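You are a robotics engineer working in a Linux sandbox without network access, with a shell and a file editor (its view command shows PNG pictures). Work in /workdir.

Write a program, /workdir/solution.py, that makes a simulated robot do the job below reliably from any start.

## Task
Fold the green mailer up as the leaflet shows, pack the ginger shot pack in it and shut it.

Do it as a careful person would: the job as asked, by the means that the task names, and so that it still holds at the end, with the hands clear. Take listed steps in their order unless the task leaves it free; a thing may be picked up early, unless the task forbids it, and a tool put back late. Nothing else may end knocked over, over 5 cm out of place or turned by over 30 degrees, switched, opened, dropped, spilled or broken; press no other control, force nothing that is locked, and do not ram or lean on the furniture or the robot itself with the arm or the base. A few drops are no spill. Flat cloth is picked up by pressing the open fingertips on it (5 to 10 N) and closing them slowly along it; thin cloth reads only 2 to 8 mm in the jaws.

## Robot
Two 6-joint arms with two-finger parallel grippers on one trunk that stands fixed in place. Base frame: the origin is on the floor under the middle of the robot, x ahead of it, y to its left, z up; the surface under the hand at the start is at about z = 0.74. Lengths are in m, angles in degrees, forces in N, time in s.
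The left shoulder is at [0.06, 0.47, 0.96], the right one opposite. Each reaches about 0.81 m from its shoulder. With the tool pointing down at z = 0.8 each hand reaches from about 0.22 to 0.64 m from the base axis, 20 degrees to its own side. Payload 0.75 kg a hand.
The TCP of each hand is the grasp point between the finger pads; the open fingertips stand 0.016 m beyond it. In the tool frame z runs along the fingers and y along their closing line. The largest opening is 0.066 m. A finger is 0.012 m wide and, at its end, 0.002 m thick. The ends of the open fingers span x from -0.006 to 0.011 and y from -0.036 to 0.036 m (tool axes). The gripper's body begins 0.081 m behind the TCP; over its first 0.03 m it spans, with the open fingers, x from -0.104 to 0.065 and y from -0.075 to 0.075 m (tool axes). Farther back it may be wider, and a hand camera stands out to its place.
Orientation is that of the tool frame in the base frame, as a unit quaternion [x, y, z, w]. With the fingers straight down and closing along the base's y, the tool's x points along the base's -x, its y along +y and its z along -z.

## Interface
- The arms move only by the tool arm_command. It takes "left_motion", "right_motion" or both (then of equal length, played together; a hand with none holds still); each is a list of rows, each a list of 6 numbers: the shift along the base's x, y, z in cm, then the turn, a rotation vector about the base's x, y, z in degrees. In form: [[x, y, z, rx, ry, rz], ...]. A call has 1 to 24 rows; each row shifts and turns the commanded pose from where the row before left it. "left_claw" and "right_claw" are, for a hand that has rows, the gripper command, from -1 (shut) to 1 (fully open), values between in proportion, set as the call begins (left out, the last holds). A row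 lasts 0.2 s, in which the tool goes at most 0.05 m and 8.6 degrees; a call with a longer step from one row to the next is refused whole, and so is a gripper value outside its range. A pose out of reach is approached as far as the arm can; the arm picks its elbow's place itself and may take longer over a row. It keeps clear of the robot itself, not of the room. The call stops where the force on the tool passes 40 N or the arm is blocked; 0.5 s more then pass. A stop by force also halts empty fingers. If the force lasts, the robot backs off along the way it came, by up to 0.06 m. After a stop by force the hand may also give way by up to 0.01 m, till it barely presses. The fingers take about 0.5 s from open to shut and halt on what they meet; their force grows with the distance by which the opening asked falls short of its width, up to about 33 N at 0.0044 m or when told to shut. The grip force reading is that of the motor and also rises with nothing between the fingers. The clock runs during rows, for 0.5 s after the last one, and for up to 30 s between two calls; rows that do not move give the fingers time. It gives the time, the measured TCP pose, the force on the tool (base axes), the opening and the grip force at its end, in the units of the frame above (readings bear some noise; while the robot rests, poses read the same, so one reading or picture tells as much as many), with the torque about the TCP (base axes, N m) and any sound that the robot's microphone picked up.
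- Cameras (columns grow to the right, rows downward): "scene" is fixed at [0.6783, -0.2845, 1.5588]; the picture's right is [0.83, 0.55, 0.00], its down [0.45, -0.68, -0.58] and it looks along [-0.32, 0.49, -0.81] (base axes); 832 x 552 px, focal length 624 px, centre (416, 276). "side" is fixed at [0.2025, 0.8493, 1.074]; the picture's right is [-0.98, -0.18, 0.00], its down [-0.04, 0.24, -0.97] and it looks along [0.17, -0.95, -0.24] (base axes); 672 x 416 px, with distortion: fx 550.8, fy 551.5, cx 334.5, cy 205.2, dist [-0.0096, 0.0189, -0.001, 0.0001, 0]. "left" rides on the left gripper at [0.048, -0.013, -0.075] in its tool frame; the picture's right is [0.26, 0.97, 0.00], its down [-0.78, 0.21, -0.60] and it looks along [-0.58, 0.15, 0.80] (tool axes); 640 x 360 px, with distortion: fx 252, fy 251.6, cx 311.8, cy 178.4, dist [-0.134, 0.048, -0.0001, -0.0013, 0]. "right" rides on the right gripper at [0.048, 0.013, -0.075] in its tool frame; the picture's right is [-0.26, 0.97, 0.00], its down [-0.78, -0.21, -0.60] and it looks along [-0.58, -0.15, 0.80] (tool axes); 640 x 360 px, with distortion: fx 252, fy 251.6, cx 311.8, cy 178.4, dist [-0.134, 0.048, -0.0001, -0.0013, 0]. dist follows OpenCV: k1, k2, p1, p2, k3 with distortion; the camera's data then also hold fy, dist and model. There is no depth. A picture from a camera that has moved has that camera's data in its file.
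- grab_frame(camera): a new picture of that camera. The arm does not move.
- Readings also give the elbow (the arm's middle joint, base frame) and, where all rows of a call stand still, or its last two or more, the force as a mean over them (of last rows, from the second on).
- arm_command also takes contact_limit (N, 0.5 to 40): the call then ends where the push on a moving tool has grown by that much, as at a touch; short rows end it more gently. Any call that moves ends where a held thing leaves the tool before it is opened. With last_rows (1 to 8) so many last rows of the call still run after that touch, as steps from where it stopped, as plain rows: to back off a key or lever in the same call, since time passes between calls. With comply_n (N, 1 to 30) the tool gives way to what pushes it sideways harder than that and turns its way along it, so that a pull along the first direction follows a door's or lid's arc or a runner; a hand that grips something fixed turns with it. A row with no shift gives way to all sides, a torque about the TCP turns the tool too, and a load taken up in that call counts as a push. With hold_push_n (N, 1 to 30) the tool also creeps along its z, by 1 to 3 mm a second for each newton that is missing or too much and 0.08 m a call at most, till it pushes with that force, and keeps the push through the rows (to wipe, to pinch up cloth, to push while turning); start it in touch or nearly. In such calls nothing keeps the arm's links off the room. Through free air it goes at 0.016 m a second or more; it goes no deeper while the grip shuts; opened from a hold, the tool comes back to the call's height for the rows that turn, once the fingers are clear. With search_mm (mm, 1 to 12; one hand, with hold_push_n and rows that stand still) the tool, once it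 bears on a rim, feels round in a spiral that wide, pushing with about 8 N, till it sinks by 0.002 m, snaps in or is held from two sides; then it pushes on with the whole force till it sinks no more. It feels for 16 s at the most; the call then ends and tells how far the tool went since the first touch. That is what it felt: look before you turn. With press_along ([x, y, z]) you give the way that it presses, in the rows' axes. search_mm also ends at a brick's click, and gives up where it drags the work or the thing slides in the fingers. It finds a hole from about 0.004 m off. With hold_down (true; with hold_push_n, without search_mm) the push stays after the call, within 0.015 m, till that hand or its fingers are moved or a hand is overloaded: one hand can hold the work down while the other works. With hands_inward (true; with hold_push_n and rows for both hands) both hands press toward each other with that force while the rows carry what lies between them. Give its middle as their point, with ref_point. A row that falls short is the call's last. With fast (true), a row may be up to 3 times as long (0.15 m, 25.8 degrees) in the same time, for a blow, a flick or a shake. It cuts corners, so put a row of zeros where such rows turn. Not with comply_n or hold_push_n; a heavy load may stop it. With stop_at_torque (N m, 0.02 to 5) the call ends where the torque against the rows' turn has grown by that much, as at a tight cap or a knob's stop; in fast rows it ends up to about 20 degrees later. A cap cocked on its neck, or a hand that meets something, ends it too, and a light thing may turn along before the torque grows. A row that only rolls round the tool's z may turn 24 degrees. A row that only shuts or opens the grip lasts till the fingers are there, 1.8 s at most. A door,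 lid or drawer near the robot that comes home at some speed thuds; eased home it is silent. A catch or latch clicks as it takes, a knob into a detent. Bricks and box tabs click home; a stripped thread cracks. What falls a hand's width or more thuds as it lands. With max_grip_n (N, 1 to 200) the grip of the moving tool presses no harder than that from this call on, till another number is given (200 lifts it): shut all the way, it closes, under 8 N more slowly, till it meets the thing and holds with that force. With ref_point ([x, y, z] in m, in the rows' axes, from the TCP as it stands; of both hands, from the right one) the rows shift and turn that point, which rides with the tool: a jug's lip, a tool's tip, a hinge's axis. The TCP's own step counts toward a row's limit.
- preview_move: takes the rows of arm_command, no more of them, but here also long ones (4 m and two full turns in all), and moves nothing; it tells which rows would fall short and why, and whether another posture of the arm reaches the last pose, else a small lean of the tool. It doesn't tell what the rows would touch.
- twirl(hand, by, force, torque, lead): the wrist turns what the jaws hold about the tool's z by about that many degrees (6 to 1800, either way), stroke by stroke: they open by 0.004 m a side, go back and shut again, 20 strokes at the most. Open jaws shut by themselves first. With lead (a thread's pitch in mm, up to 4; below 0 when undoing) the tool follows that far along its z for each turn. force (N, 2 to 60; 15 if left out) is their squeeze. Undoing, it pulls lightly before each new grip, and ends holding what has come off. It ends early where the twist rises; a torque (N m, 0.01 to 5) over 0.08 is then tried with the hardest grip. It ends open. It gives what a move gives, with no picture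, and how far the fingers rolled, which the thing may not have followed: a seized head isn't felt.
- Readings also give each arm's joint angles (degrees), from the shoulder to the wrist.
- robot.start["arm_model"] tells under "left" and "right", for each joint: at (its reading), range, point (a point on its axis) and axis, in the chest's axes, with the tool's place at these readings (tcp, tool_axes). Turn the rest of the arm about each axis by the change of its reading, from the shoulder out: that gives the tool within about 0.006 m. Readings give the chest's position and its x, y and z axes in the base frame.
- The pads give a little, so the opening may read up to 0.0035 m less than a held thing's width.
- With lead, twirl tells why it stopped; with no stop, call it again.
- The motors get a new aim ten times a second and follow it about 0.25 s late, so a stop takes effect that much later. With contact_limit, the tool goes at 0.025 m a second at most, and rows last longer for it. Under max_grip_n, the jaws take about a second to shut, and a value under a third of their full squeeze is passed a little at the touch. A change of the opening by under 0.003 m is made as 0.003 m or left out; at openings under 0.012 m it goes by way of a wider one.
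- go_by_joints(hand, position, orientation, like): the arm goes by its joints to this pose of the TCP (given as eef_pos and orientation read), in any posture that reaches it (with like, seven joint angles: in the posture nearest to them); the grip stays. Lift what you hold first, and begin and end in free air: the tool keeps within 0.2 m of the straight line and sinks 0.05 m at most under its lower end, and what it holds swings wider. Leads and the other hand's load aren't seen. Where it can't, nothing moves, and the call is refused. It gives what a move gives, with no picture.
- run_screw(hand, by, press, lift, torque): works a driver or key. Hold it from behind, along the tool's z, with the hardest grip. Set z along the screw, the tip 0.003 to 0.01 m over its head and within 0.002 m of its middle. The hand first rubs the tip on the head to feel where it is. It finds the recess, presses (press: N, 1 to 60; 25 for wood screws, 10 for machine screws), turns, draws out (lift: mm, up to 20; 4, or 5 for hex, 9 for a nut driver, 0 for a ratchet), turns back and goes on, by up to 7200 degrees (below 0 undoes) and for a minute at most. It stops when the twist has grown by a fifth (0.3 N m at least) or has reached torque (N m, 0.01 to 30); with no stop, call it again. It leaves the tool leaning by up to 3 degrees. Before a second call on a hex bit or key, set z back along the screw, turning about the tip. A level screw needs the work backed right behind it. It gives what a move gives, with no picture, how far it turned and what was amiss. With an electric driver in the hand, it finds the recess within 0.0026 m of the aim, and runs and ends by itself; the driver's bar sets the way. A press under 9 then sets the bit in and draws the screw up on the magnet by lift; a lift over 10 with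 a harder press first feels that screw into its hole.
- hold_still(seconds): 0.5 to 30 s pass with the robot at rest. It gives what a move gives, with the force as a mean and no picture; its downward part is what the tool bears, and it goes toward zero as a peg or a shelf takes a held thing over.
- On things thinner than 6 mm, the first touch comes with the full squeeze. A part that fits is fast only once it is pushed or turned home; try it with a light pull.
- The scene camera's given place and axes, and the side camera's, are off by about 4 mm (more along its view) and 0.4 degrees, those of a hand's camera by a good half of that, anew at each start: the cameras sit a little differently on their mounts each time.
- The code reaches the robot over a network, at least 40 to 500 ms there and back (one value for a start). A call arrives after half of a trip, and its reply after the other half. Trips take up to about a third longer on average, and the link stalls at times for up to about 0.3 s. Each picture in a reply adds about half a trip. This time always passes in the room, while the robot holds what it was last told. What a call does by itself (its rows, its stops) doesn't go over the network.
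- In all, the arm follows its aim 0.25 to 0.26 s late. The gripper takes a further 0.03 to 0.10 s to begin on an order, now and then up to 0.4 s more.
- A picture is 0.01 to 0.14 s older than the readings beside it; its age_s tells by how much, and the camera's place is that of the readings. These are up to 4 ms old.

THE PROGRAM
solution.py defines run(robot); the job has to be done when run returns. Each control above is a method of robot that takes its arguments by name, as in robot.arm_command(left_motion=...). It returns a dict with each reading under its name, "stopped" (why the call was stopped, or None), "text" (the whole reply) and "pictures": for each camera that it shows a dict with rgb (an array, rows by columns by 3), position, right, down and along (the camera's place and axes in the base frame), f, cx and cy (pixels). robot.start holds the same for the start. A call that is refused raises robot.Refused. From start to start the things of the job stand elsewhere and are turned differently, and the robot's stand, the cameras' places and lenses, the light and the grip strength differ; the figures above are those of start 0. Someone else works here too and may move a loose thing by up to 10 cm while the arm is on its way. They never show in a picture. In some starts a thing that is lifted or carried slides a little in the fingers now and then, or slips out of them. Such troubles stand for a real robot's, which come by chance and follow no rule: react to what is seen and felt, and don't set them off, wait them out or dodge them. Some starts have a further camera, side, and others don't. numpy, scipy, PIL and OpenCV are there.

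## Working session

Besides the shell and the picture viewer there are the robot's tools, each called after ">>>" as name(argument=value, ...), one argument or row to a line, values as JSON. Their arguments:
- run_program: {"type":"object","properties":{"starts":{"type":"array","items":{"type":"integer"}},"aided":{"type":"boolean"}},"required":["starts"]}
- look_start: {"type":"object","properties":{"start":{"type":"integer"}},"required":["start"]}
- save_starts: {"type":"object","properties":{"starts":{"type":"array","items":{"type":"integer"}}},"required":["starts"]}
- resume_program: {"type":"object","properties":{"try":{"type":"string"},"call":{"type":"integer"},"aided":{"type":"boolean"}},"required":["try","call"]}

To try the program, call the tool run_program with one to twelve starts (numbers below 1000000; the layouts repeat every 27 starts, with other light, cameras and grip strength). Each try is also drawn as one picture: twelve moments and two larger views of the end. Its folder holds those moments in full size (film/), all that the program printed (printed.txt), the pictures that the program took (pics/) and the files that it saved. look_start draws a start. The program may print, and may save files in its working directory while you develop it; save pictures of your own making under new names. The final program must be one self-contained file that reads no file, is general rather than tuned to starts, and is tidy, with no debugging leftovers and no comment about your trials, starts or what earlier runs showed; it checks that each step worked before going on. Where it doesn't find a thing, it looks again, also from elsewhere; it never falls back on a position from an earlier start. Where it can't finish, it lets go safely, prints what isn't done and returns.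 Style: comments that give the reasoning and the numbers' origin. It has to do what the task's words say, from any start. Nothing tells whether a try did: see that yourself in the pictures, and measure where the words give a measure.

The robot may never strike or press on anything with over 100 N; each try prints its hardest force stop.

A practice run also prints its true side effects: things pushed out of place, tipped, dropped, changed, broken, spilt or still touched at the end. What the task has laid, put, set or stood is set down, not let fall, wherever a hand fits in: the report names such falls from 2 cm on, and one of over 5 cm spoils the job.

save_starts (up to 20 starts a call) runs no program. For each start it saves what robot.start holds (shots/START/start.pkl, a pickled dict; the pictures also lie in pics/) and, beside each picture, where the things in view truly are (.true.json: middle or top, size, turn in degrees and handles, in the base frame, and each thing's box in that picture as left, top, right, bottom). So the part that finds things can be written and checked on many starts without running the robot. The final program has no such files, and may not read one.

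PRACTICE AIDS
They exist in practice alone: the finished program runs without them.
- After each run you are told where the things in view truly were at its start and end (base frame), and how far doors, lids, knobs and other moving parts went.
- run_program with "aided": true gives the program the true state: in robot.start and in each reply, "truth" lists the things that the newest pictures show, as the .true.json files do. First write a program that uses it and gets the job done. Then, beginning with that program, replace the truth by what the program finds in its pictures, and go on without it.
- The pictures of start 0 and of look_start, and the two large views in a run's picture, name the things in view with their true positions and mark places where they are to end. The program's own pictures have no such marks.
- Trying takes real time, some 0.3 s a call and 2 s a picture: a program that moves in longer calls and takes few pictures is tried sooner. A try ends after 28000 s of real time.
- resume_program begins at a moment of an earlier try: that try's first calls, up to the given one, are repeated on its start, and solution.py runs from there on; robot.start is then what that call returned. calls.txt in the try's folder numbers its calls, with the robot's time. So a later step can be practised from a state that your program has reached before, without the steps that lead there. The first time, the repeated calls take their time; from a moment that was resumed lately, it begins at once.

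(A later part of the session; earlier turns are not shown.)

```bash
cd /workdir; ls; ls tools src; wc -l src/*; ls runs | tail -20
```

```text
calib.pkl
pics
runs
shots
solution.py
src
start0
tools
view
src:
p1_geometry.py
p2_arm.py
p3_vision.py
p4_worker.py
p5_setup.py
p6_folds.py
p7_job.py

tools:
__pycache__
build.sh
cal_an.py
cal_an2.py
chk.sh
common.py
crop.py
dev.py
drive.py
dry.py
ed.py
exp.sh
exps.sh
flatfit.py
fr_an.py
j_an.py
k_an.py
kin.py
last.sh
layouts.py
lg.sh
lib.py
lk.py
main.py
mc.py
model.py
montage.py
prep.sh
search.py
seq.py
seq_v1.py
shape.py
sl.sh
snaps.py
sol.sh
vis.py
  199 src/p1_geometry.py
  203 src/p2_arm.py
  307 src/p3_vision.py
  193 src/p4_worker.py
  287 src/p5_setup.py
  590 src/p6_folds.py
  117 src/p7_job.py
 1896 total
060_start11
060_start2
060_start7
061_start0
062_start0
063_start7
064_start0
064_start11
064_start19
064_start2
064_start22
064_start7
065_start7
066_start11
067_start13
067_start19
067_start22
067_start25
067_start3
067_start5
```

```bash
cd /workdir; cat src/p1_geometry.py src/p2_arm.py
```

```text
"""Fold a roll-end mailer from its flat blank, put the ginger shot pack in it and shut it.

Lengths are in mm, angles in degrees (joint angles in radians), forces in N.

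The mailer is modelled as 17 stiff panels on creases, and that model is fitted to the outline
of the green card in the pictures. The flat blank first serves as a calibration target, since
the fingertips lie up to 2 cm from where the motors read them. Then one hand holds the card
down while the other folds it, in the leaflet's order. Every fold is looked at afterwards and
is made again if it did not take.

Folds are written in the mailer's frame: X towards the lid, Y to its left, z up from the table.
They are written for the left hand and mirrored for the right, so Y points to the hand's side.
"""
from collections import namedtuple
from contextlib import suppress

import cv2
import numpy as np
from numpy.linalg import norm
from scipy.ndimage import map_coordinates
from scipy.optimize import least_squares
from scipy.spatial import cKDTree

LEFT, RIGHT = "left", "right"
SIDE = {LEFT: 1, RIGHT: -1}
OTHER = {LEFT: RIGHT, RIGHT: LEFT}
TABLE = 740.0
UP = np.array([0.0, 0.0, 1.0])
DOWN = np.diag([-1.0, 1.0, -1.0])
rad, deg = np.radians, np.degrees


class Trouble(Exception):
    """A step cannot be finished as planned."""


class OutOfReach(Trouble):
    """No posture of the arm reaches a pose."""


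# ---------------------------------------------------------------- rotations

def vec(*values):
    return np.array(values, float)


def expm(rotation_vector):
    return cv2.Rodrigues(np.asarray(rotation_vector, float))[0]


def logm(R):
    v = vec(R[2, 1] - R[1, 2], R[0, 2] - R[2, 0], R[1, 0] - R[0, 1]) / 2
    cosine = (np.trace(R) - 1) / 2
    if cosine < -0.99:
        return cv2.Rodrigues(R)[0][:, 0]
    return v * np.arctan2(norm(v), cosine) / max(norm(v), 1e-12)


def from_quaternion(q):
    v = np.asarray(q[:3], float)
    return expm(v / max(norm(v), 1e-12) * 2 * np.arctan2(norm(v), q[3]))


def nearest_rotation(M):
    u, _, v = np.linalg.svd(M)
    return u @ v


def yaw(angle):
    return expm(UP * rad(angle))


def heading(angle):
    return vec(np.cos(rad(angle)), np.sin(rad(angle)), 0)


def wrap(angle, period=360):
    return (angle + period / 2) % period - period / 2


def tool(lean_x, lean_y, x_heading):
    """Fingers down, the wrist leaning towards +X and +Y, the tool's x along the heading."""
    return expm(rad([-lean_y, lean_x, 0])) @ yaw(x_heading - 180) @ DOWN


def lookup(key, table):
    """Interpolate the other columns of a table by its first."""
    columns = np.array(table, float).T
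    return [np.interp(key, columns[0], column) for column in columns[1:]]


# ---------------------------------------------------------------- the mailer

Panel = namedtuple("Panel", "parent pivot axis outline")
CARD = 2.9          # thickness; the creases lie in the middle of it
WALL_X = 52.5       # the creases of the front and back walls
PACK_SIZE = vec(125, 54, 36)


def blank_panels():
    """The blank as measured in close pictures. The base's 'crease' is its turn on the table."""
    def symmetric(half):
        return half + [(x, -y) for x, y in half[::-1]]

    panels = {
        "base": Panel(None, (0, 0), UP, symmetric([(52.5, 88.2), (-52.5, 88.2)])),
        "front": Panel("base", (-52.5, 0), vec(0, 1, 0), symmetric(
            [(-52.5, 85), (-100.3, 85), (-100.3, 10.5), (-92.8, 7.5), (-89.8, 0.5)])),
        "back": Panel("base", (52.5, 0), vec(0, -1, 0), symmetric([(100.6, 85), (52.5, 85)])),
        "lid": Panel("back", (100.6, 0), vec(0, -1, 0), symmetric([(202.3, 77.2), (100.6, 77.2)])),
        "tuck": Panel("lid", (202.3, 0), vec(0, -1, 0), symmetric(
            [(244.2, 52), (242.7, 60), (238.3, 66.5), (232, 70.8), (224, 72.4), (202.3, 72.4)])),
    }
    ear = [(98, 85), (96, 108.5), (81.7, 132.6), (59, 132.6), (56, 129), (56, 85)]
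    for hand, side in SIDE.items():
        for name, parent, crease, outline in (
                ("back ear", "back", 85, ear),
                ("front ear", "front", 85, [(-x, y) for x, y in ear[::-1]]),
                ("outer", "base", 88.2, [(53.5, 88.2), (53.5, 136.2), (-53.5, 136.2), (-53.5, 88.2)]),
                ("top", hand + " outer", 136.2, [(50.3, 136.2), (49.8, 143.1), (-49.8, 143.1), (-50.3, 136.2)]),
                ("inner", hand + " top", 143.1, [(49.8, 143.1), (46.3, 187.7), (-46.3, 187.7), (-49.8, 143.1)]),
                ("wing", "lid", 77.2, [(194.7, 77.2), (180.9, 115.4), (146, 115.4), (125.4, 104),
                                       (112.7, 94.6), (105.2, 84.5), (102, 77.2)])):
            outline = [(x, y * side) for x, y in outline[::side]]
            panels[f"{hand} {name}"] = Panel(parent, (0, crease * side), vec(side, 0, 0), outline)
    return panels


def rim(outline, spacing):
    """Points along an anticlockwise outline, corners included, and its direction at each."""
    corners = np.c_[outline, np.full(len(outline), CARD / 2)]
    points, directions = [], []
    for a, b in zip(corners, np.roll(corners, -1, 0)):
        count = int(norm(b - a) / spacing) + 1
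        points += list(np.linspace(a, b, count, endpoint=False))
        directions += [(b - a) / norm(b - a)] * count
    return np.array(points), np.array(directions)


def ancestors(name):
    return [name] + ancestors(PANELS[name].parent) if name else []


PANELS = blank_panels()
INDEX = {name: i for i, name in enumerate(PANELS)}
PIVOTS = np.array([(*panel.pivot, CARD / 2) for panel in PANELS.values()])
AXES = np.array([panel.axis for panel in PANELS.values()])
MOVED_BY = np.array([[crease in ancestors(name) for crease in PANELS] for name in PANELS])
RIMS = [rim(panel.outline, 3) for panel in PANELS.values()]
OWNER = np.concatenate([[i] * len(points) for i, (points, _) in enumerate(RIMS)])


class Mailer:
    """The mailer's place and folds: state holds x, y and one angle for each panel."""

    def __init__(self, state=None):
        self.state = np.zeros(2 + len(PANELS)) if state is None else np.array(state, float)

    def __getitem__(self, name):
        return self.state[2 + INDEX[name]]

    def __setitem__(self, name, angle):
        self.state[2 + INDEX[name]] = angle

    @property
    def pose(self):
        return self.state[:3].copy()

    @property
    def centre(self):
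        return vec(*self.state[:2], TABLE)

    @property
    def axes(self):
        return yaw(self["base"])

    def at(self, pose):
        return Mailer([*pose, *self.state[3:]])

    def frames(self):
        R, t = np.empty((len(PANELS), 3, 3)), np.empty((len(PANELS), 3))
        for i, panel in enumerate(PANELS.values()):
            j = INDEX.get(panel.parent)
            R0, t0 = (np.eye(3), self.centre) if j is None else (R[j], t[j])
            turn = expm(panel.axis * rad(self.state[2 + i]))
            R[i], t[i] = R0 @ turn, t0 + R0 @ (PIVOTS[i] - turn @ PIVOTS[i])
        return R, t

    def faces(self, eye):
        """For each panel, the rim of the face that is turned to the eye."""
        return [points @ R.T + t + R[:, 2] * np.sign(R[:, 2] @ (eye - t)) * CARD / 2
                for (points, _), R, t in zip(RIMS, *self.frames())]

    def points(self):
        """Points spread over all panels."""
        return np.vstack([face.mean(0) + (face[::4] - face.mean(0)) * scale
                          for face in self.faces(self.centre + UP * 500) for scale in (0.95, 0.55)])


# ---------------------------------------------------------------- the arms

# The gripper in tool axes: the middle of the shut fingertips' end, and how fast a finger
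# thickens behind it (24 degrees).
TIP = vec(3, 0, 16)
TAPER = 0.44
FULL = 66
# The corners of its body's underside: the rail of the jaws, the camera before it, the motor behind it.
BODY = np.array([(x, y, z) for xs, half, z in (((-40, -5, 30), 77, -68), ((63,), 25, -72), ((-115, -80), 25, -95))
                 for x in xs for y in np.linspace(-half, half, 5)])


def tip_corners(opening=0, finger=0):
    """The corners of the fingertips' ends: of both fingers, or of the one on the +y or -y side."""
    half = opening / 2
    ys = (finger * half, finger * (half + 2.5)) if finger else (-half - 2.5, half + 2.5)
    return np.array([[x, y, 16] for x in (-1.5, 7.5) for y in ys])


def leading(R, direction, corners):
    """The corner, or the middle of the corners, that leads in a direction."""
    ahead = corners @ R.T @ direction
    return corners[ahead > ahead.max() - 0.3].mean(0)


class Arm:
    """An arm's kinematics, where its hand truly is, and what to command to get it there.

    Two errors are kept apart. The hand is not where the motors read it: calibration holds
    offsets of the joints, of the camera on its mount and of the arm's base. And the readings
    trail the command by sag and friction: a Kalman filter learns that from every free move.
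    """

    JOINTS = [0, 1, 3, 4, 5, 6]                       # the third of the seven readings is fixed
    STIFFNESS = vec(160, 290, 290, 90, 140, 40) * 1e3   # N mm per radian, measured by pressing
    GEAR_LOSS = vec(0.2, 0.65, 0.25, 0.2, 0.2, 0.2)     # friction as a share of a joint's load
    MASSES = vec(0, 0.8, 0.35, 0.4, 0.15, 0.65)
    BASE_PIVOT = vec(350, 0, 800)
    # How large calibration's parts may be: joints, mount (shift, turn), base (shift, turn).
    SPREAD = np.repeat([0.05, 0.05, 3, 0.005, 10, 0.02], 3)

    def __init__(self, start, hand):
        model = start["arm_model"][hand]
        chest, axes = np.array(start["chest position"]), np.array(start["chest axes"]).T
        self.hand = hand
        self.q0 = rad(np.array(model["at"])[self.JOINTS])
        self.limits = rad(np.array(model["range"])[self.JOINTS])
        self.points = (np.array(model["point"])[self.JOINTS] @ axes.T + chest) * 1000
        self.axes = np.array(model["axis"])[self.JOINTS] @ axes.T
        self.axes /= norm(self.axes, axis=1)[:, None]
        self.p0 = (axes @ model["tcp"] + chest) * 1000
        self.R0 = nearest_rotation(axes @ np.array(model["tool_axes"]).T)
        self.calibration = np.zeros(18)
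        self.claw = FULL        # the opening last asked for
        self.trail = []         # the postures and openings since the hand was last clear of the work
        # Filter state: where the robot's commanded pose lies from our running sum of the rows (6),
        # and for each joint its sag per N m, its friction band and a slowly drifting rest.
        self.x = np.r_[np.zeros(6), rad([0, .2, .1, .9, .6, .6]), rad([.12, .27, .2, .12, .2, .2]), np.zeros(6)]
        self.P = np.diag(np.r_[np.zeros(6), rad([.001, .05, .15, .5, .5, .5]),
                               rad([.03, .15, .1, .05, .08, .08]), rad([.05] * 6)] ** 2)
        self.read(start)
        self.restart()

    def chain(self, q):
        """The TCP's position and axes, and a point on each joint's axis with that axis."""
        R, t = np.eye(3), np.zeros(3)
        points, axes = np.empty((6, 3)), np.empty((6, 3))
        for i in range(6):
            points[i], axes[i] = R @ self.points[i] + t, R @ self.axes[i]
            R = R @ expm(self.axes[i] * (q[i] - self.q0[i]))
            t = points[i] - R @ self.points[i]
        return R @ self.p0 + t, R @ self.R0, points, axes

    def fk(self, q):
        return self.chain(q)[:2]

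    def jacobian(self, q):
        p, R, points, axes = self.chain(q)
        return p, R, np.vstack([np.cross(axes, p - points).T, axes.T])

    def true(self, q, calibration=None):
        c = self.calibration if calibration is None else calibration
        p, R = self.fk(q + c[:6])
        base = expm(c[15:])
        return base @ (p - self.BASE_PIVOT) + self.BASE_PIVOT + c[12:15], base @ R

    def camera(self, q, position, axes, calibration=None):
        """Where the hand's camera truly is, from where the robot gives it."""
        c = self.calibration if calibration is None else calibration
        (p0, R0), (p, R) = self.fk(q), self.true(q, c)
        return p + R @ (R0.T @ (position - p0) + c[6:9]), R @ expm(c[9:12]) @ R0.T @ axes

    def fingers(self):
        """The corners of each finger as the motors read it, from three sections traced in its camera."""
        p, R = self.fk(self.q)
        corners = np.array([(x, y, z) for z, xs, thick in ((17, (-3, 9), 4), (-38, (-25, 23), 29), (-56, (-45, 16), 34))
                            for x in xs for y in (self.opening / 2 - 1.5, self.opening / 2 + thick)])
        return [corners * (1, side, 1) @ R.T + p for side in (-1, 1)]

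    def solve(self, p, R, seed):
        """The readings, near the seed, at which the hand truly has this pose."""
        c = self.calibration
        base = expm(c[15:])
        p, R = base.T @ (p - c[12:15] - self.BASE_PIVOT) + self.BASE_PIVOT, base.T @ R
        q, weight = seed + c[:6], np.repeat([1, 300], 3)
        for _ in range(30):
            p1, R1, J = self.jacobian(q)
            error, J = np.r_[p - p1, logm(R @ R1.T)] * weight, J * weight[:, None]
            if np.abs(error).max() < 0.01:
                break
            step = np.linalg.solve(J.T @ J + 10 * np.eye(6), J.T @ error)
            q = q + step * min(1, 0.4 / np.abs(step).max())
        if np.abs(error).max() > 1:
            raise OutOfReach(f"the {self.hand} arm does not reach {p.round()}")
        return q - c[:6]

    def check(self, q):
        """The posture within the joints' ranges. 12 degrees of roll may be missing: that hardly shifts the tips."""
        inside = np.clip(q, self.limits[:, 0] + 0.04, self.limits[:, 1] - 0.04)
        if (np.abs(inside - q) > (0, 0, 0, 0, 0, rad(12))).any():
            raise OutOfReach(f"the {self.hand} arm would run into a joint's stop")
        return inside

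    def stretch(self, q):
        points = self.chain(q)[2]
        return norm(points[4] - points[1])

    def posture(self, p, R):
        """The usual posture for a pose, whatever the arm's is now; the roll is put into its range."""
        turn = np.arctan2(*(p - self.points[0])[1::-1]) - np.arctan2(*(self.p0 - self.points[0])[1::-1])
        q = self.q0 + np.r_[turn * self.axes[0, 2], np.zeros(5)]
        R0 = self.true(q)[1]
        lean = np.cross(R0[:, 2], R[:, 2])
        lean *= np.arctan2(norm(lean), R0[:, 2] @ R[:, 2]) / max(norm(lean), 1e-9)
        q = self.solve(p, expm(lean) @ R0, q)
        q[5] += logm(R @ self.true(q)[1].T) @ self.chain(q)[3][5]
        q = self.solve(p, R, q)
        q[5] = wrap(q[5], 2 * np.pi)
        return self.check(q)

    def read(self, reply):
        """Joint readings come in tenths of a degree, so the TCP's finer reading is merged in."""
        q = rad(np.array(reply[self.hand + "_joint angles"])[self.JOINTS])
        p, R, J = self.jacobian(q)
        weight = np.repeat([10, 1000], 3)
        error = np.r_[np.array(reply[self.hand + "_eef_pos"]) * 1000 - p,
                      logm(from_quaternion(reply[self.hand + "_orientation"]) @ R.T)] * weight
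        J = J * weight[:, None]
        self.q = q + np.linalg.solve(J.T @ J + np.eye(6) * 1500 ** 2, J.T @ error)
        self.opening = reply[self.hand + "_width"] * 1000

    def gravity(self, q):
        """The weight's torque on each joint in N m, from rough masses."""
        p, R, points, axes = self.chain(q)
        centres = np.array([points[0], *(points[1:5] + points[2:]) / 2, p + R @ vec(-10, 0, -110)])
        moment = (np.cumsum((self.MASSES[:, None] * centres)[::-1], 0)[::-1]
                  - np.cumsum(self.MASSES[::-1])[::-1, None] * points)
        return -0.0098 * (moment[:, 1] * axes[:, 0] - moment[:, 0] * axes[:, 1])

    def band(self, q, push=0):
        """How far each joint stays behind its command by friction."""
        return self.x[12:18] + self.GEAR_LOSS * np.abs(self.gravity(q) * 1000 / self.STIFFNESS - push)

    def restart(self):
        """Take the readings as the goal: at the start, and after the robot has stopped a call."""
        self.goal, self.force, self.command = self.q.copy(), np.zeros(3), self.fk(self.q)
        self.sense = np.zeros(6)
        _, R, J = self.jacobian(self.q)
        J[3:] = R.T @ J[3:]
        self.x[:6] = -J @ (self.x[6:12] * self.gravity(self.q) + self.x[18:])
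        self.P[:6] = self.P[:, :6] = 0
        self.P[:6, :6] = J @ np.diag(self.band(self.q) ** 2) @ J.T + np.diag(np.repeat([3, 0.01], 3) ** 2)

    def give(self, q, force):
        """The joints are springs, so a force is asked for by aiming this far beyond a posture."""
        return self.jacobian(q)[2][:3].T @ force / self.STIFFNESS

    def astray(self):
        """How far the hand is from its goal, or from where its push has taken it if that met nothing."""
        give = self.give(self.goal, self.force)
        return min(norm(self.true(self.q)[0] - self.true(self.goal + give * share)[0]) for share in (0, 0.5, 1, 1.5))

    def row(self, q, force):
        """The row that takes the arm on to q, where it is to push with this force."""
        self.sense = np.clip(self.sense + (q - self.goal) / rad(0.12), -1, 1)
        self.goal, self.force = q, force
        push = self.give(q, force)
        p, R = self.fk(q - self.x[6:12] * self.gravity(q) - self.x[18:] + self.sense * self.band(q, push) + push)
        (p0, R0), self.command = self.command, (p - self.x[:3], R @ expm(-self.x[3:6]))
        return np.r_[(self.command[0] - p0) / 10, deg(logm(self.command[1] @ R0.T))]

    def learn(self, travel):
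        """Update the filter with where a move through free air has ended."""
        _, R, J = self.jacobian(self.goal)
        J[3:] = R.T @ J[3:]
        H = np.hstack([np.linalg.inv(J), np.diag(self.gravity(self.goal)), -np.diag(self.sense), np.eye(6)])
        self.P[18:, 18:] += np.eye(6) * (rad(0.03) ** 2 + min(travel, 0.6) * rad(0.25) ** 2)
        noise = np.diag((rad(0.05) + self.band(self.goal) * (2.06 - 2 * np.abs(self.sense))) ** 2)
        gain = self.P @ H.T @ np.linalg.inv(H @ self.P @ H.T + noise)
        self.x = self.x + gain @ (self.q - self.goal)
        self.P = self.P - gain @ H @ self.P
```

```bash
cd /workdir; cat src/p3_vision.py src/p4_worker.py
```

```text
# ---------------------------------------------------------------- vision

class View:
    """A picture without distortion, its pixels sorted by colour, and where it was taken from."""

    BORDER = 50     # room for the corners, which move outwards as the distortion goes

    def __init__(self, name, picture, q=None, fingers=()):
        self.name, self.q, self.f = name, q, picture["f"]
        self.given = (np.array(picture["position"]) * 1000,
                      nearest_rotation(np.column_stack([picture[k] for k in ("right", "down", "along")])))
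        self.position, self.axes = self.given
        self.slack = np.ones(6)
        # The robot's pixel coordinates begin at a pixel's corner, OpenCV's at its middle.
        centre = vec(picture["cx"], picture["cy"]) - 0.5
        self.centre = centre + self.BORDER
        before = np.array([[self.f, 0, centre[0]], [0, picture.get("fy", self.f), centre[1]], [0, 0, 1]])
        after = np.array([[self.f, 0, self.centre[0]], [0, self.f, self.centre[1]], [0, 0, 1]])
        self.size = np.array(picture["rgb"].shape[1::-1]) + 2 * self.BORDER
        maps = cv2.initUndistortRectifyMap(before, np.array(picture.get("dist", np.zeros(5)), float), None,
                                           after, tuple(self.size.tolist()), cv2.CV_32FC1)
        rgb = cv2.remap(cv2.GaussianBlur(picture["rgb"].astype(np.float32), (0, 0), 0.8), *maps, cv2.INTER_LINEAR)
        # A hand's own fingers shine with the wood's colour, so they are blacked out.
        for finger in fingers:
            rgb[self.hull(finger)] = 0
        self.sort_colours(rgb)

    def sort_colours(self, rgb):
        """Colours are told by log(G/R) and log(B/G), counted from the wood's to cancel the cast.

        There the card lies at (0.65, 0.05), the pack's yellow at (0, -0.75) and all greys at
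        (0.2, 0.25). Dark grey is the robot, which may hide anything and so counts for nothing.
        """
        logs = np.log(rgb + 6)
        a, b, light = logs[..., 1] - logs[..., 0] + 0.28, logs[..., 2] - logs[..., 1] + 0.39, rgb[..., 1]
        for radius in (0.15, 0.1):
            wood = (np.hypot(a, b) < radius) & (light > 35)
            if wood.sum() > 3000:
                a, b = a - np.median(a[wood]), b - np.median(b[wood])
        wood_light = np.median(light[wood]) if wood.sum() > 3000 else 110
        green = (a > 0.4) & (light > 14)
        self.wood = (np.abs(a) < 0.13) & (np.abs(b) < 0.16) & (light > 22)
        self.yellow = (b < -0.28) & (a < 0.3) & (light > 25)
        white = ~green & (b > 0.12) & (light > wood_light * 1.1)
        self.card = green.astype(np.int8) - (self.wood | white)
        self.pack = 2 * self.yellow.astype(np.int8) + white - 2 * (self.wood | green).astype(np.int8)
        self.find_edges(a, rgb[..., 1] - rgb[..., 0])

    def find_edges(self, chroma, excess):
        """Where card meets wood or white, to a fraction of a pixel, with the outward normals."""
        contours = cv2.findContours((chroma > 0.36).astype(np.uint8), cv2.RETR_LIST, cv2.CHAIN_APPROX_NONE)[0]
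        pixels = np.vstack([c[::2, 0] for c in contours if len(c) > 25] + [np.zeros((1, 2), int)])
        smooth = cv2.GaussianBlur(chroma, (0, 0), 1.5)
        normals = -np.stack(np.gradient(smooth)[::-1], -1)[pixels[:, 1], pixels[:, 0]]
        normals /= norm(normals, axis=1)[:, None] + 1e-9
        across = (pixels[:, None] + normals[:, None] * np.arange(-4, 4.1, 0.5)[:, None]).transpose(2, 0, 1)[::-1]
        kind = map_coordinates(self.card, across, order=0)
        good = (kind[:, :3] > 0).all(1) & (kind[:, -3:] < 0).all(1)
        # G - R mixes linearly in a blurred edge, so its mean across the edge tells where that is.
        profile = map_coordinates(excess, across, order=1)
        inside, outside = profile[:, :3].mean(1, keepdims=True), profile[:, -3:].mean(1, keepdims=True)
        share = np.clip((profile - outside) / np.maximum(inside - outside, 1), 0, 1)
        self.edges = (pixels + normals * (share.sum(1, keepdims=True) / 2 - 4.25))[good]
        self.normals = normals[good]

    def project(self, points):
        local = (points - self.position) @ self.axes
        return self.centre + self.f * local[..., :2] / np.maximum(local[..., 2:], 1), local[..., 2]

    def sample(self, image, points):
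        """The image's value at each point; zero outside the picture."""
        pixels, depth = self.project(points)
        pixels = np.clip(np.round(pixels), 0, self.size - 1).astype(int)
        return image[pixels[..., 1], pixels[..., 0]] * (depth > 5)

    def cover(self, faces):
        """The pixels that these faces cover."""
        mask = np.zeros(self.size[::-1], np.uint8)
        for face in faces:
            pixels, depth = self.project(face)
            if (depth > 10).sum() > 2:
                cv2.fillPoly(mask, [np.round(pixels[depth > 10] * 16).astype(np.int32)], 1, shift=4)
        return mask

    def hull(self, points):
        """The pixels that a convex body covers."""
        pixels, depth = self.project(points)
        mask = np.zeros(self.size[::-1], np.uint8)
        if depth.min() > 10:
            cv2.fillConvexPoly(mask, cv2.convexHull(np.round(pixels * 16).astype(np.int32)), 1, shift=4)
        return mask > 0

    def votes(self, mailer):
        """How many pixels under the model speak for it, and how many against."""
        under = self.card[self.cover(mailer.faces(self.position)) > 0]
        return vec(np.count_nonzero(under > 0), np.count_nonzero(under < 0))

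    def match(self, mailer, reach):
        """Pair the picture's edges with the model's outline.

        Gives each pair's distance in pixels, the pixels per mm there, and how the distance changes
        with the mailer's state and with a shift and turn of the camera.
        """
        R, t = mailer.frames()
        faces = mailer.faces(self.position)
        points = np.vstack(faces)
        along = np.vstack([directions @ Ri.T for (_, directions), Ri in zip(RIMS, R)])
        points += along * 0.7
        pixels, depth = self.project(points)
        tangents = self.project(points + along)[0] - pixels
        facing = np.sign(np.einsum("ij,ij->i", R[:, :, 2], self.position - t))[OWNER]
        normals = tangents[:, ::-1] * [-1, 1] * (facing / (norm(tangents, axis=1) + 1e-9))[:, None]
        beyond = np.round(pixels + 2.5 * normals).astype(int)
        outline = np.flatnonzero((depth > 15) & (beyond >= 0).all(1) & (beyond < self.size).all(1))
        outline = outline[self.cover(faces)[beyond[outline, 1], beyond[outline, 0]] == 0]
        if len(outline) == 0 or len(self.edges) == 0:
            return np.zeros(0), np.ones(0), np.zeros((0, len(mailer.state))), np.zeros((0, 6))
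        # A difference in direction counts as a distance, so that corners pair with the right side.
        weight = 5 + 2 * reach * self.f / np.median(depth[outline])
        tree = cKDTree(np.c_[pixels[outline], normals[outline] * weight])
        nearest = outline[tree.query(np.c_[self.edges, self.normals * weight])[1]]
        scale, offset = self.f / depth[nearest], pixels[nearest] - self.edges
        good = ((norm(offset, axis=1) < (3 * reach + 2) * scale + 2)
                & (np.einsum("ij,ij->i", normals[nearest], self.normals) > 0.8))
        i, scale = nearest[good], scale[good]
        slant = -np.einsum("ij,ij->i", normals[i], pixels[i] - self.centre) / self.f
        gradient = np.c_[normals[i], slant] * scale[:, None] @ self.axes.T
        axes, pivots = np.einsum("ijk,ik->ij", R, AXES), np.einsum("ijk,ik->ij", R, PIVOTS) + t
        by_angle = np.cross(points[i], gradient) @ axes.T - gradient @ np.cross(axes, pivots).T
        return (np.einsum("ij,ij->i", normals[i], offset[good]), scale,
                np.c_[gradient[:, :2], rad(by_angle) * MOVED_BY[OWNER[i]]],
                -np.c_[gradient, np.cross(points[i] - self.position, gradient)])


def fit(views, guess, spread, start=None, reaches=(6, 4, 2.5, 1.5, 1, 0.7, 0.5, 0.5)):
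    """Fit the mailer, and each camera within its slack, to the edges: robust Gauss-Newton.

    Gives the mailer and the covariance of its state and of the cameras' corrections.
    """
    n = len(guess.state)
    placed = [(view.position, view.axes) for view in views]
    prior = np.concatenate([spread] + [view.slack for view in views]) ** -2.0
    x = np.zeros(len(prior))
    if start is not None:
        x[:n] = start.state - guess.state
    for reach in reaches:
        H, g = np.diag(prior), prior * x
        for k, view in enumerate(views):
            error, scale, by_state, by_camera = view.match(Mailer(guess.state + x[:n]), reach)
            # Neighbouring edge points share their errors, so each counts as a fifth of a measurement.
            weight = 0.2 / ((reach * scale) ** 2 + 0.4 ** 2 + error ** 2)
            J, columns = np.c_[by_state, by_camera], np.r_[:n, n + 6 * k:n + 6 * k + 6]
            H[np.ix_(columns, columns)] += J.T @ (J * weight[:, None])
            g[columns] += J.T @ (weight * error)
        x -= np.linalg.solve(H, g)
        for view, (position, axes), change in zip(views, placed, x[n:].reshape(-1, 6)):
            view.position, view.axes = position + change[:3], expm(change[3:]) @ axes
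    return Mailer(guess.state + x[:n]), np.linalg.inv(H)


def search(score, middle, extent, step, rounds=4):
    """The (x, y, turn) with the best score: a grid, then finer grids round its best point."""
    best, extent, step = np.array(middle, float), np.array(extent, float), np.array(step, float)
    for _ in range(rounds):
        xs, ys, turns = (c + s * np.arange(-int(e / s), int(e / s) + 1) for c, e, s in zip(best, extent, step))
        shifts = np.array([(x, y, 0) for x in xs for y in ys])
        scores = np.array([score(shifts, turn) for turn in turns])
        i, j = np.unravel_index(scores.argmax(), scores.shape)
        best, extent, step = vec(*shifts[j, :2], turns[i]), step * 1.01, step / 2
    return best


def find_mailer(views, mailer, extent):
    """Slide the mailer, folded as it is, to where it covers most card and least wood."""
    points = mailer.at((0, 0, 0)).points()[::3]

    def score(shifts, turn):
        placed = shifts[:, None] + points @ yaw(turn).T
        return sum(view.sample(view.card, placed).sum(1) for view in views)

    return mailer.at(search(score, mailer.pose, extent, (16, 16, 10)))


def doubt(views, mailer):
    """The share of bare wood under the model; 1 if hardly any card is there. White may be print or pack."""
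    card = wood = 0
    for view in views:
        under = view.cover(mailer.faces(view.position)) > 0
        card, wood = card + np.count_nonzero(view.card[under] > 0), wood + np.count_nonzero(view.wood[under])
    return wood / (card + wood) if card > 2000 else 1.0


def sweep_creases(views, mailer, spread):
    """Try each crease whose angle is in doubt over its range, and keep what the pixels favour."""
    best = Mailer(mailer.state)
    for name, sigma in zip(list(PANELS)[1:], spread):
        if sigma >= 8:
            trials = []
            for change in np.linspace(-3, 3, 19):
                best[name] = max(mailer[name] + change * sigma, 0)
                card, other = sum(view.votes(best) for view in views)
                trials.append((card - other - 15 * change ** 2, best[name]))
            best[name] = max(trials)[1]
    return best


def pack_points(spacing):
    """Points of the pack, without the pale strip low on its long sides, which looks like wood."""
    xs, ys = (np.linspace(-1, 1, int(size / spacing) + 2) * size / 2 for size in PACK_SIZE[:2])
    return np.array([p for x in xs for y in ys for p in ((x, y, PACK_SIZE[2]), (x, y, 11), (x, y / 2, 0))]) + UP * TABLE


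def pack_cover(view, pose):
    return view.hull(pack_points(200) @ yaw(pose[2]).T + vec(*pose[:2], 0))


def find_pack(views, middle, extent):
    """The pack's (x, y, heading), or None: a coarse search, then its outline is moved to fit."""
    points = pack_points(20)

    def score(shifts, turn):
        placed = shifts[:, None] + points @ yaw(turn).T
        return sum((2 * view.sample(view.yellow, placed).astype(int) - view.sample(view.wood, placed)).sum(1)
                   for view in views)

    def overlap(pose):
        return sum(view.pack[pack_cover(view, pose)].sum() for view in views)

    pose = search(score, (*middle, 0), (*extent, 90), (16, 16, 15), rounds=2)
    best = overlap(pose)
    for step in (6, 6, 6, 3, 3, 3, 1.5, 1.5, 0.7, 0.7):
        # Along, across, round its middle and round either end.
        for along, across, turn in np.array([(1, 0, 0), (0, 1, 0), (0, 0, 1), (0, 0.5, 0.5), (0, 0.5, -0.5)]) * step:
            move = yaw(pose[2]) @ vec(along, across, turn)
            best, pose = max((best, pose), *((overlap(p), p) for p in (pose + move, pose - move)), key=lambda pair: pair[0])
    # Seen whole, over half of the pack is yellow and next to nothing in its outline is wood.
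    for view in views:
        mask = pack_cover(view, pose)
        if mask.sum() > 300 and view.yellow[mask].mean() > 0.35 and view.wood[mask].mean() < 0.2:
            return pose
    return None


Sample = namedtuple("Sample", "view blank position axes whiten")


class Calibration:
    """Finds the errors of the arms and of the scene camera from pictures of the flat blank.

    Each picture tells where its camera is relative to the blank. The blank's place is unknown
    too, once for each place where it has lain.
    """

    SCENE_SPREAD = np.repeat([5, 0.008], 3)
    SLOP = np.repeat([0.5, 0.003], 3)       # what the arms' error model leaves unexplained

    def __init__(self, arms):
        self.arms, self.scene = arms, np.zeros(6)
        self.blanks, self.samples = [], []

    def values(self):
        return np.concatenate([self.arms[LEFT].calibration, self.arms[RIGHT].calibration, self.scene, *self.blanks])

    def adopt(self, x):
        self.arms[LEFT].calibration, self.arms[RIGHT].calibration, self.scene = x[:18], x[18:36], x[36:42]
        self.blanks = list(x[42:].reshape(-1, 3))

    def camera(self, view, x=None):
        x = self.values() if x is None else x
        if view.name == "scene":
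            return view.given[0] + x[36:39], expm(x[39:42]) @ view.given[1]
        return self.arms[view.name].camera(view.q, *view.given, x[:18] if view.name == LEFT else x[18:36])

    def add(self, view):
        """Measure a picture against the blank's newest place, if enough of its outline is seen."""
        view.slack = np.repeat([20, 0.1], 3) if view.name in SIDE else self.SCENE_SPREAD * 2
        blank = find_mailer([view], Mailer().at(self.blanks[-1]), (50, 50, 11))
        fixed = np.full(len(blank.state), 1e-3)
        _, covariance = fit([view], blank, fixed, reaches=(15, 10, 7, 5, 3, 2, 1, 0.7, 0.5, 0.5))
        if doubt([view], blank) < 0.04 and len(view.match(blank, 0.5)[0]) > 120:
            into = np.kron(np.eye(2), blank.axes.T)
            covariance = into @ covariance[-6:, -6:] @ into.T + np.diag(self.SLOP ** 2) * (view.name in SIDE)
            self.samples.append(Sample(view, len(self.blanks) - 1, blank.axes.T @ (view.position - blank.centre),
                                       blank.axes.T @ view.axes, np.linalg.inv(np.linalg.cholesky(covariance))))

    def misfits(self, x):
        """For each picture, six differences between prediction and measurement in standard deviations."""
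        rows = []
        for view, k, position, axes, whiten in self.samples:
            blank = Mailer().at(x[42 + 3 * k:45 + 3 * k])
            p, R = self.camera(view, x)
            rows.append(whiten @ np.r_[blank.axes.T @ (p - blank.centre) - position, logm(blank.axes.T @ R @ axes.T)])
        return np.reshape(rows, (-1, 6))

    def solve(self):
        """Least squares, dropping the worst picture for as long as one clearly does not fit."""
        spread = np.r_[Arm.SPREAD, Arm.SPREAD, self.SCENE_SPREAD]
        while self.samples:
            self.adopt(least_squares(lambda x: np.r_[self.misfits(x).ravel(), x[:42] / spread], self.values(),
                                     x_scale=np.r_[spread, [5, 5, 1] * len(self.blanks)], loss="soft_l1",
                                     f_scale=2, ftol=1e-4, max_nfev=20).x)
            misfit = np.sqrt((self.misfits(self.values()) ** 2).mean(1))
            if misfit.max() < 3:
                return
            del self.samples[misfit.argmax()]


# ---------------------------------------------------------------- moving and looking

Pose = namedtuple("Pose", "p R force")      # of a TCP in the base frame, with the force it exerts
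Fit = namedtuple("Fit", "doubt mailer spread")
NO_FORCE = np.zeros(3)


class Worker:
    """Moves the hands relative to the mailer and keeps track of it."""

    REACH = 590     # shoulder to wrist; the links add up to 606

    def __init__(self, robot):
        self.robot = robot
        self.arms = {hand: Arm(robot.start, hand) for hand in SIDE}
        self.calibration = Calibration(self.arms)
        self.mailer = Mailer().at((340, 40, 0))
        self.spread = np.full(len(PANELS) - 1, 0.3)     # how well each crease's angle is known
        self.views, self.clicks, self.last_moved = [], 0, RIGHT

    def call(self, name, **arguments):
        reply = getattr(self.robot, name)(**arguments)
        self.clicks += str(reply.get("heard", "")).count("click")
        if name != "grab_frame":
            for arm in self.arms.values():
                arm.read(reply)
        return reply

    def wait(self, seconds):
        self.call("hold_still", seconds=seconds)

    def at(self, hand, point, R, ref=TIP, force=NO_FORCE, frame=None):
        """The pose that puts the tool's point ref at a point of the mailer's (mirrored) frame."""
        frame = frame or self.mailer
        mirror = np.diag([1.0, SIDE[hand], 1.0])
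        axes = frame.axes @ mirror
        return Pose(frame.centre + axes @ (np.asarray(point, float) - R @ ref), axes @ R @ mirror, axes @ force)

    def where(self, hand, ref=TIP):
        """Where the tool's point ref has truly got to, in the mailer's (mirrored) frame."""
        mirror = np.diag([1.0, SIDE[hand], 1.0])
        p, R = self.arms[hand].true(self.arms[hand].q)
        return mirror @ self.mailer.axes.T @ (p + R @ mirror @ ref - self.mailer.centre)

    def now(self, hand, shift=NO_FORCE, force=NO_FORCE):
        """The pose last aimed for, shifted and with another force."""
        p, R = self.arms[hand].true(self.arms[hand].goal)
        axes = self.mailer.axes @ np.diag([1.0, SIDE[hand], 1.0])
        return Pose(p + axes @ shift, R, axes @ force)

    def reaches(self, hand, poses, spare=22):
        """Whether the arm gets to these poses with neither its elbow nor its wrist straight."""
        arm = self.arms[hand]
        try:
            postures = [arm.posture(p, R) for p, R, _ in poses]
        except OutOfReach:
            return False
        return all(arm.stretch(q) < self.REACH - spare and q[4] > rad(16) for q in postures)

    def clears(self, poses, mailer):
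        """Whether the gripper's body stays off the card in these poses."""
        card = cKDTree(np.vstack([mailer.points(), *mailer.faces(mailer.centre + UP * 500)]))
        return all(card.query(BODY @ R.T + p)[0].min() > 25 for p, R, _ in poses)

    def move(self, hand, *poses, **options):
        self.move_together({hand: poses}, **options)

    def move_together(self, paths, step=15, turn=5, **options):
        """Straight lines through the poses, in rows of at most step mm, turn degrees and 4 N."""
        last = {hand: Pose(*self.arms[hand].true(self.arms[hand].goal), self.arms[hand].force) for hand in paths}
        joints = {hand: [(self.arms[hand].goal, None)] for hand in paths}
        for targets in zip(*paths.values()):
            changes = [(b.p - a.p, logm(b.R @ a.R.T), b.force - a.force) for a, b in zip(last.values(), targets)]
            count = max(int(np.ceil(max(norm(p) / step, deg(norm(r)) / turn, norm(f) / 4, 0.5))) for p, r, f in changes)
            for hand, (p, r, f) in zip(paths, changes):
                arm, a = self.arms[hand], last[hand]
                for t in np.arange(1, count + 1) / count:
                    q = arm.check(arm.solve(a.p + p * t, expm(r * t) @ a.R, joints[hand][-1][0]))
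                    joints[hand].append((q, a.force + f * t))
            last = dict(zip(paths, targets))
        self.play({hand: path[1:] for hand, path in joints.items()}, **options)

    def swing(self, poses, **options):
        """Go joint by joint through free air: the way to roll a wrist the long way round."""
        goals = {hand: self.arms[hand].posture(pose.p, pose.R) for hand, pose in poses.items()}
        count = 1 + int(max((deg(np.abs(q - self.arms[hand].goal)) / [3, 3, 4, 7, 7, 8]).max()
                            for hand, q in goals.items()))
        self.play({hand: [(q, NO_FORCE) for q in np.linspace(self.arms[hand].goal, goal, count + 1)[1:]]
                   for hand, goal in goals.items()}, **options)

    def play(self, paths, opening=None, still=1, touching=False, carrying=False, **options):
        """Send joint paths as rows. Only moves that end touching nothing teach the arms' filters."""
        begun = {hand: self.arms[hand].goal for hand in paths}
        self.last_moved = next(iter(paths))
        steps = list(zip(*paths.values()))
        rows = []
        for step in steps + steps[-1:] * still:
            row = np.array([self.arms[hand].row(*target) for hand, target in zip(paths, step)])
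            parts = 1 + int(max(norm(row[:, :3], axis=1).max() / 4.9, norm(row[:, 3:], axis=1).max() / 8.5))
            rows += [row / parts] * parts
        for hand, path in paths.items():
            arm = self.arms[hand]
            if opening is not None:
                arm.claw, options[hand + "_claw"] = opening, opening / FULL * 2 - 1
            arm.trail.append(([begun[hand]] + [q for q, _ in path], arm.claw))
        for chunk in np.array_split(np.round(rows, 5), -(-len(rows) // 24)):
            motions = {hand + "_motion": chunk[:, i].tolist() for i, hand in enumerate(paths)}
            stopped = self.call("arm_command", **motions, **options)["stopped"]
            if stopped:
                # A stop takes the push out of both arms, also of the one that holds the work.
                holding = {hand: (arm.goal, arm.force) for hand, arm in self.arms.items() if hand not in paths}
                for arm in self.arms.values():
                    arm.restart()
                if "left the tool" not in stopped:
                    raise Trouble(stopped)
                if carrying:
                    self.arms[RIGHT].trail = []
                    raise Trouble("the pack has slipped out of the fingers")
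                # Card that was only leaning on both fingers has come free: go on from here.
                for hand, (q, force) in holding.items():
                    self.play({hand: [(q, force * share) for share in (0.3, 0.65, 1)]}, touching=True)
                nearest = np.argmin([sum(norm(q - self.arms[hand].q) for hand, (q, _) in zip(paths, step))
                                     for step in steps])
                return self.play({hand: path[nearest:] for hand, path in paths.items()}, None, still, True)
        for hand in paths:
            arm = self.arms[hand]
            # The arm gives about 1.5 mm for each newton, so this is noticed well before a force stop.
            if arm.astray() > 15:
                raise Trouble(f"the {hand} hand has not got to where it was sent")
            if not touching and not arm.force.any():
                arm.learn(np.abs(arm.goal - begun[hand]).max())
                _, y, z = self.where(hand)
                if z > 170 or y > 150 and z > 55:
                    arm.trail = []

    def grip(self, hand, opening, still=3, **options):
        """Set the fingers and give them time, letting go of any push."""
        self.move(hand, self.now(hand), opening=opening, still=still, touching=True, **options)

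    def lean(self, hand, force):
        self.move(hand, self.now(hand, force=vec(*force)), touching=True)

    def post(self, hand, R=None):
        """Where a hand waits beside the mailer: clear of every fold, its camera on the work."""
        p, watching, _ = self.at(hand, (-10, 205, 135), tool(0, 18, 90), frame=self.mailer.at((*self.mailer.pose[:2], 0)))
        R = watching if R is None else R
        return Pose(p + (watching - R) @ TIP, R, NO_FORCE)

    def enter(self, hand, *poses, opening=None):
        """From its post: turn the hand there, then go in."""
        self.swing({hand: self.post(hand, poses[0].R)}, opening=opening)
        self.move(hand, *poses, step=28, turn=7)

    def leave(self, *hands):
        self.move_together({hand: [self.post(hand, self.now(hand).R)] for hand in hands}, step=28)
        self.swing({hand: self.post(hand) for hand in hands}, opening=FULL)

    def picture(self, name):
        picture = self.call("grab_frame", camera=name)["pictures"][name]
        arm = self.arms.get(name)
        view = View(name, picture, arm.q, arm.fingers()) if arm else View(name, picture)
        view.position, view.axes = self.calibration.camera(view)
        view.slack = Calibration.SLOP * (2 if name in SIDE and self.arms[name].force.any() else 0.7)
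        return view

    def expect(self, name, angle, spread):
        self.mailer[name], self.spread[INDEX[name] - 1] = angle, spread

    def look(self, shift=4):
        """Fit the mailer to new pictures; it is expected within about shift mm of where it was.

        If that fits badly, it may have been moved; if that is not it either, any fold may have changed.
        """
        self.views = views = [self.picture(name) for name in (LEFT, RIGHT, "scene")]
        placed = [(view.position, view.axes) for view in views]
        best = Fit(1, self.mailer, self.spread)
        for extent, loose, enough in (((2 * shift, 2 * shift, 0), 0, 0.025), ((130, 130, 45), 0, 0.05), ((30, 30, 10), 15, 0)):
            for view, place in zip(views, placed):
                view.position, view.axes = place
            spread = np.maximum(self.spread, loose)
            guess = find_mailer(views, self.mailer.at(best.mailer.pose), extent) if extent[0] > 8 else self.mailer
            mailer, covariance = fit(views, guess, np.r_[shift, shift, shift / 2, spread], sweep_creases(views, guess, spread))
            left = np.maximum(2 * np.sqrt(np.diag(covariance))[3:len(mailer.state)], 1.5)
            found = Fit(doubt(views, mailer), mailer, np.minimum(spread, left))
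            if found.doubt < best.doubt * 0.6:
                best = found
            if best.doubt < enough:
                break
        if best.doubt > 0.12:
            raise Trouble("the mailer is not seen as it should be")
        self.mailer, self.spread = best.mailer, best.spread
```

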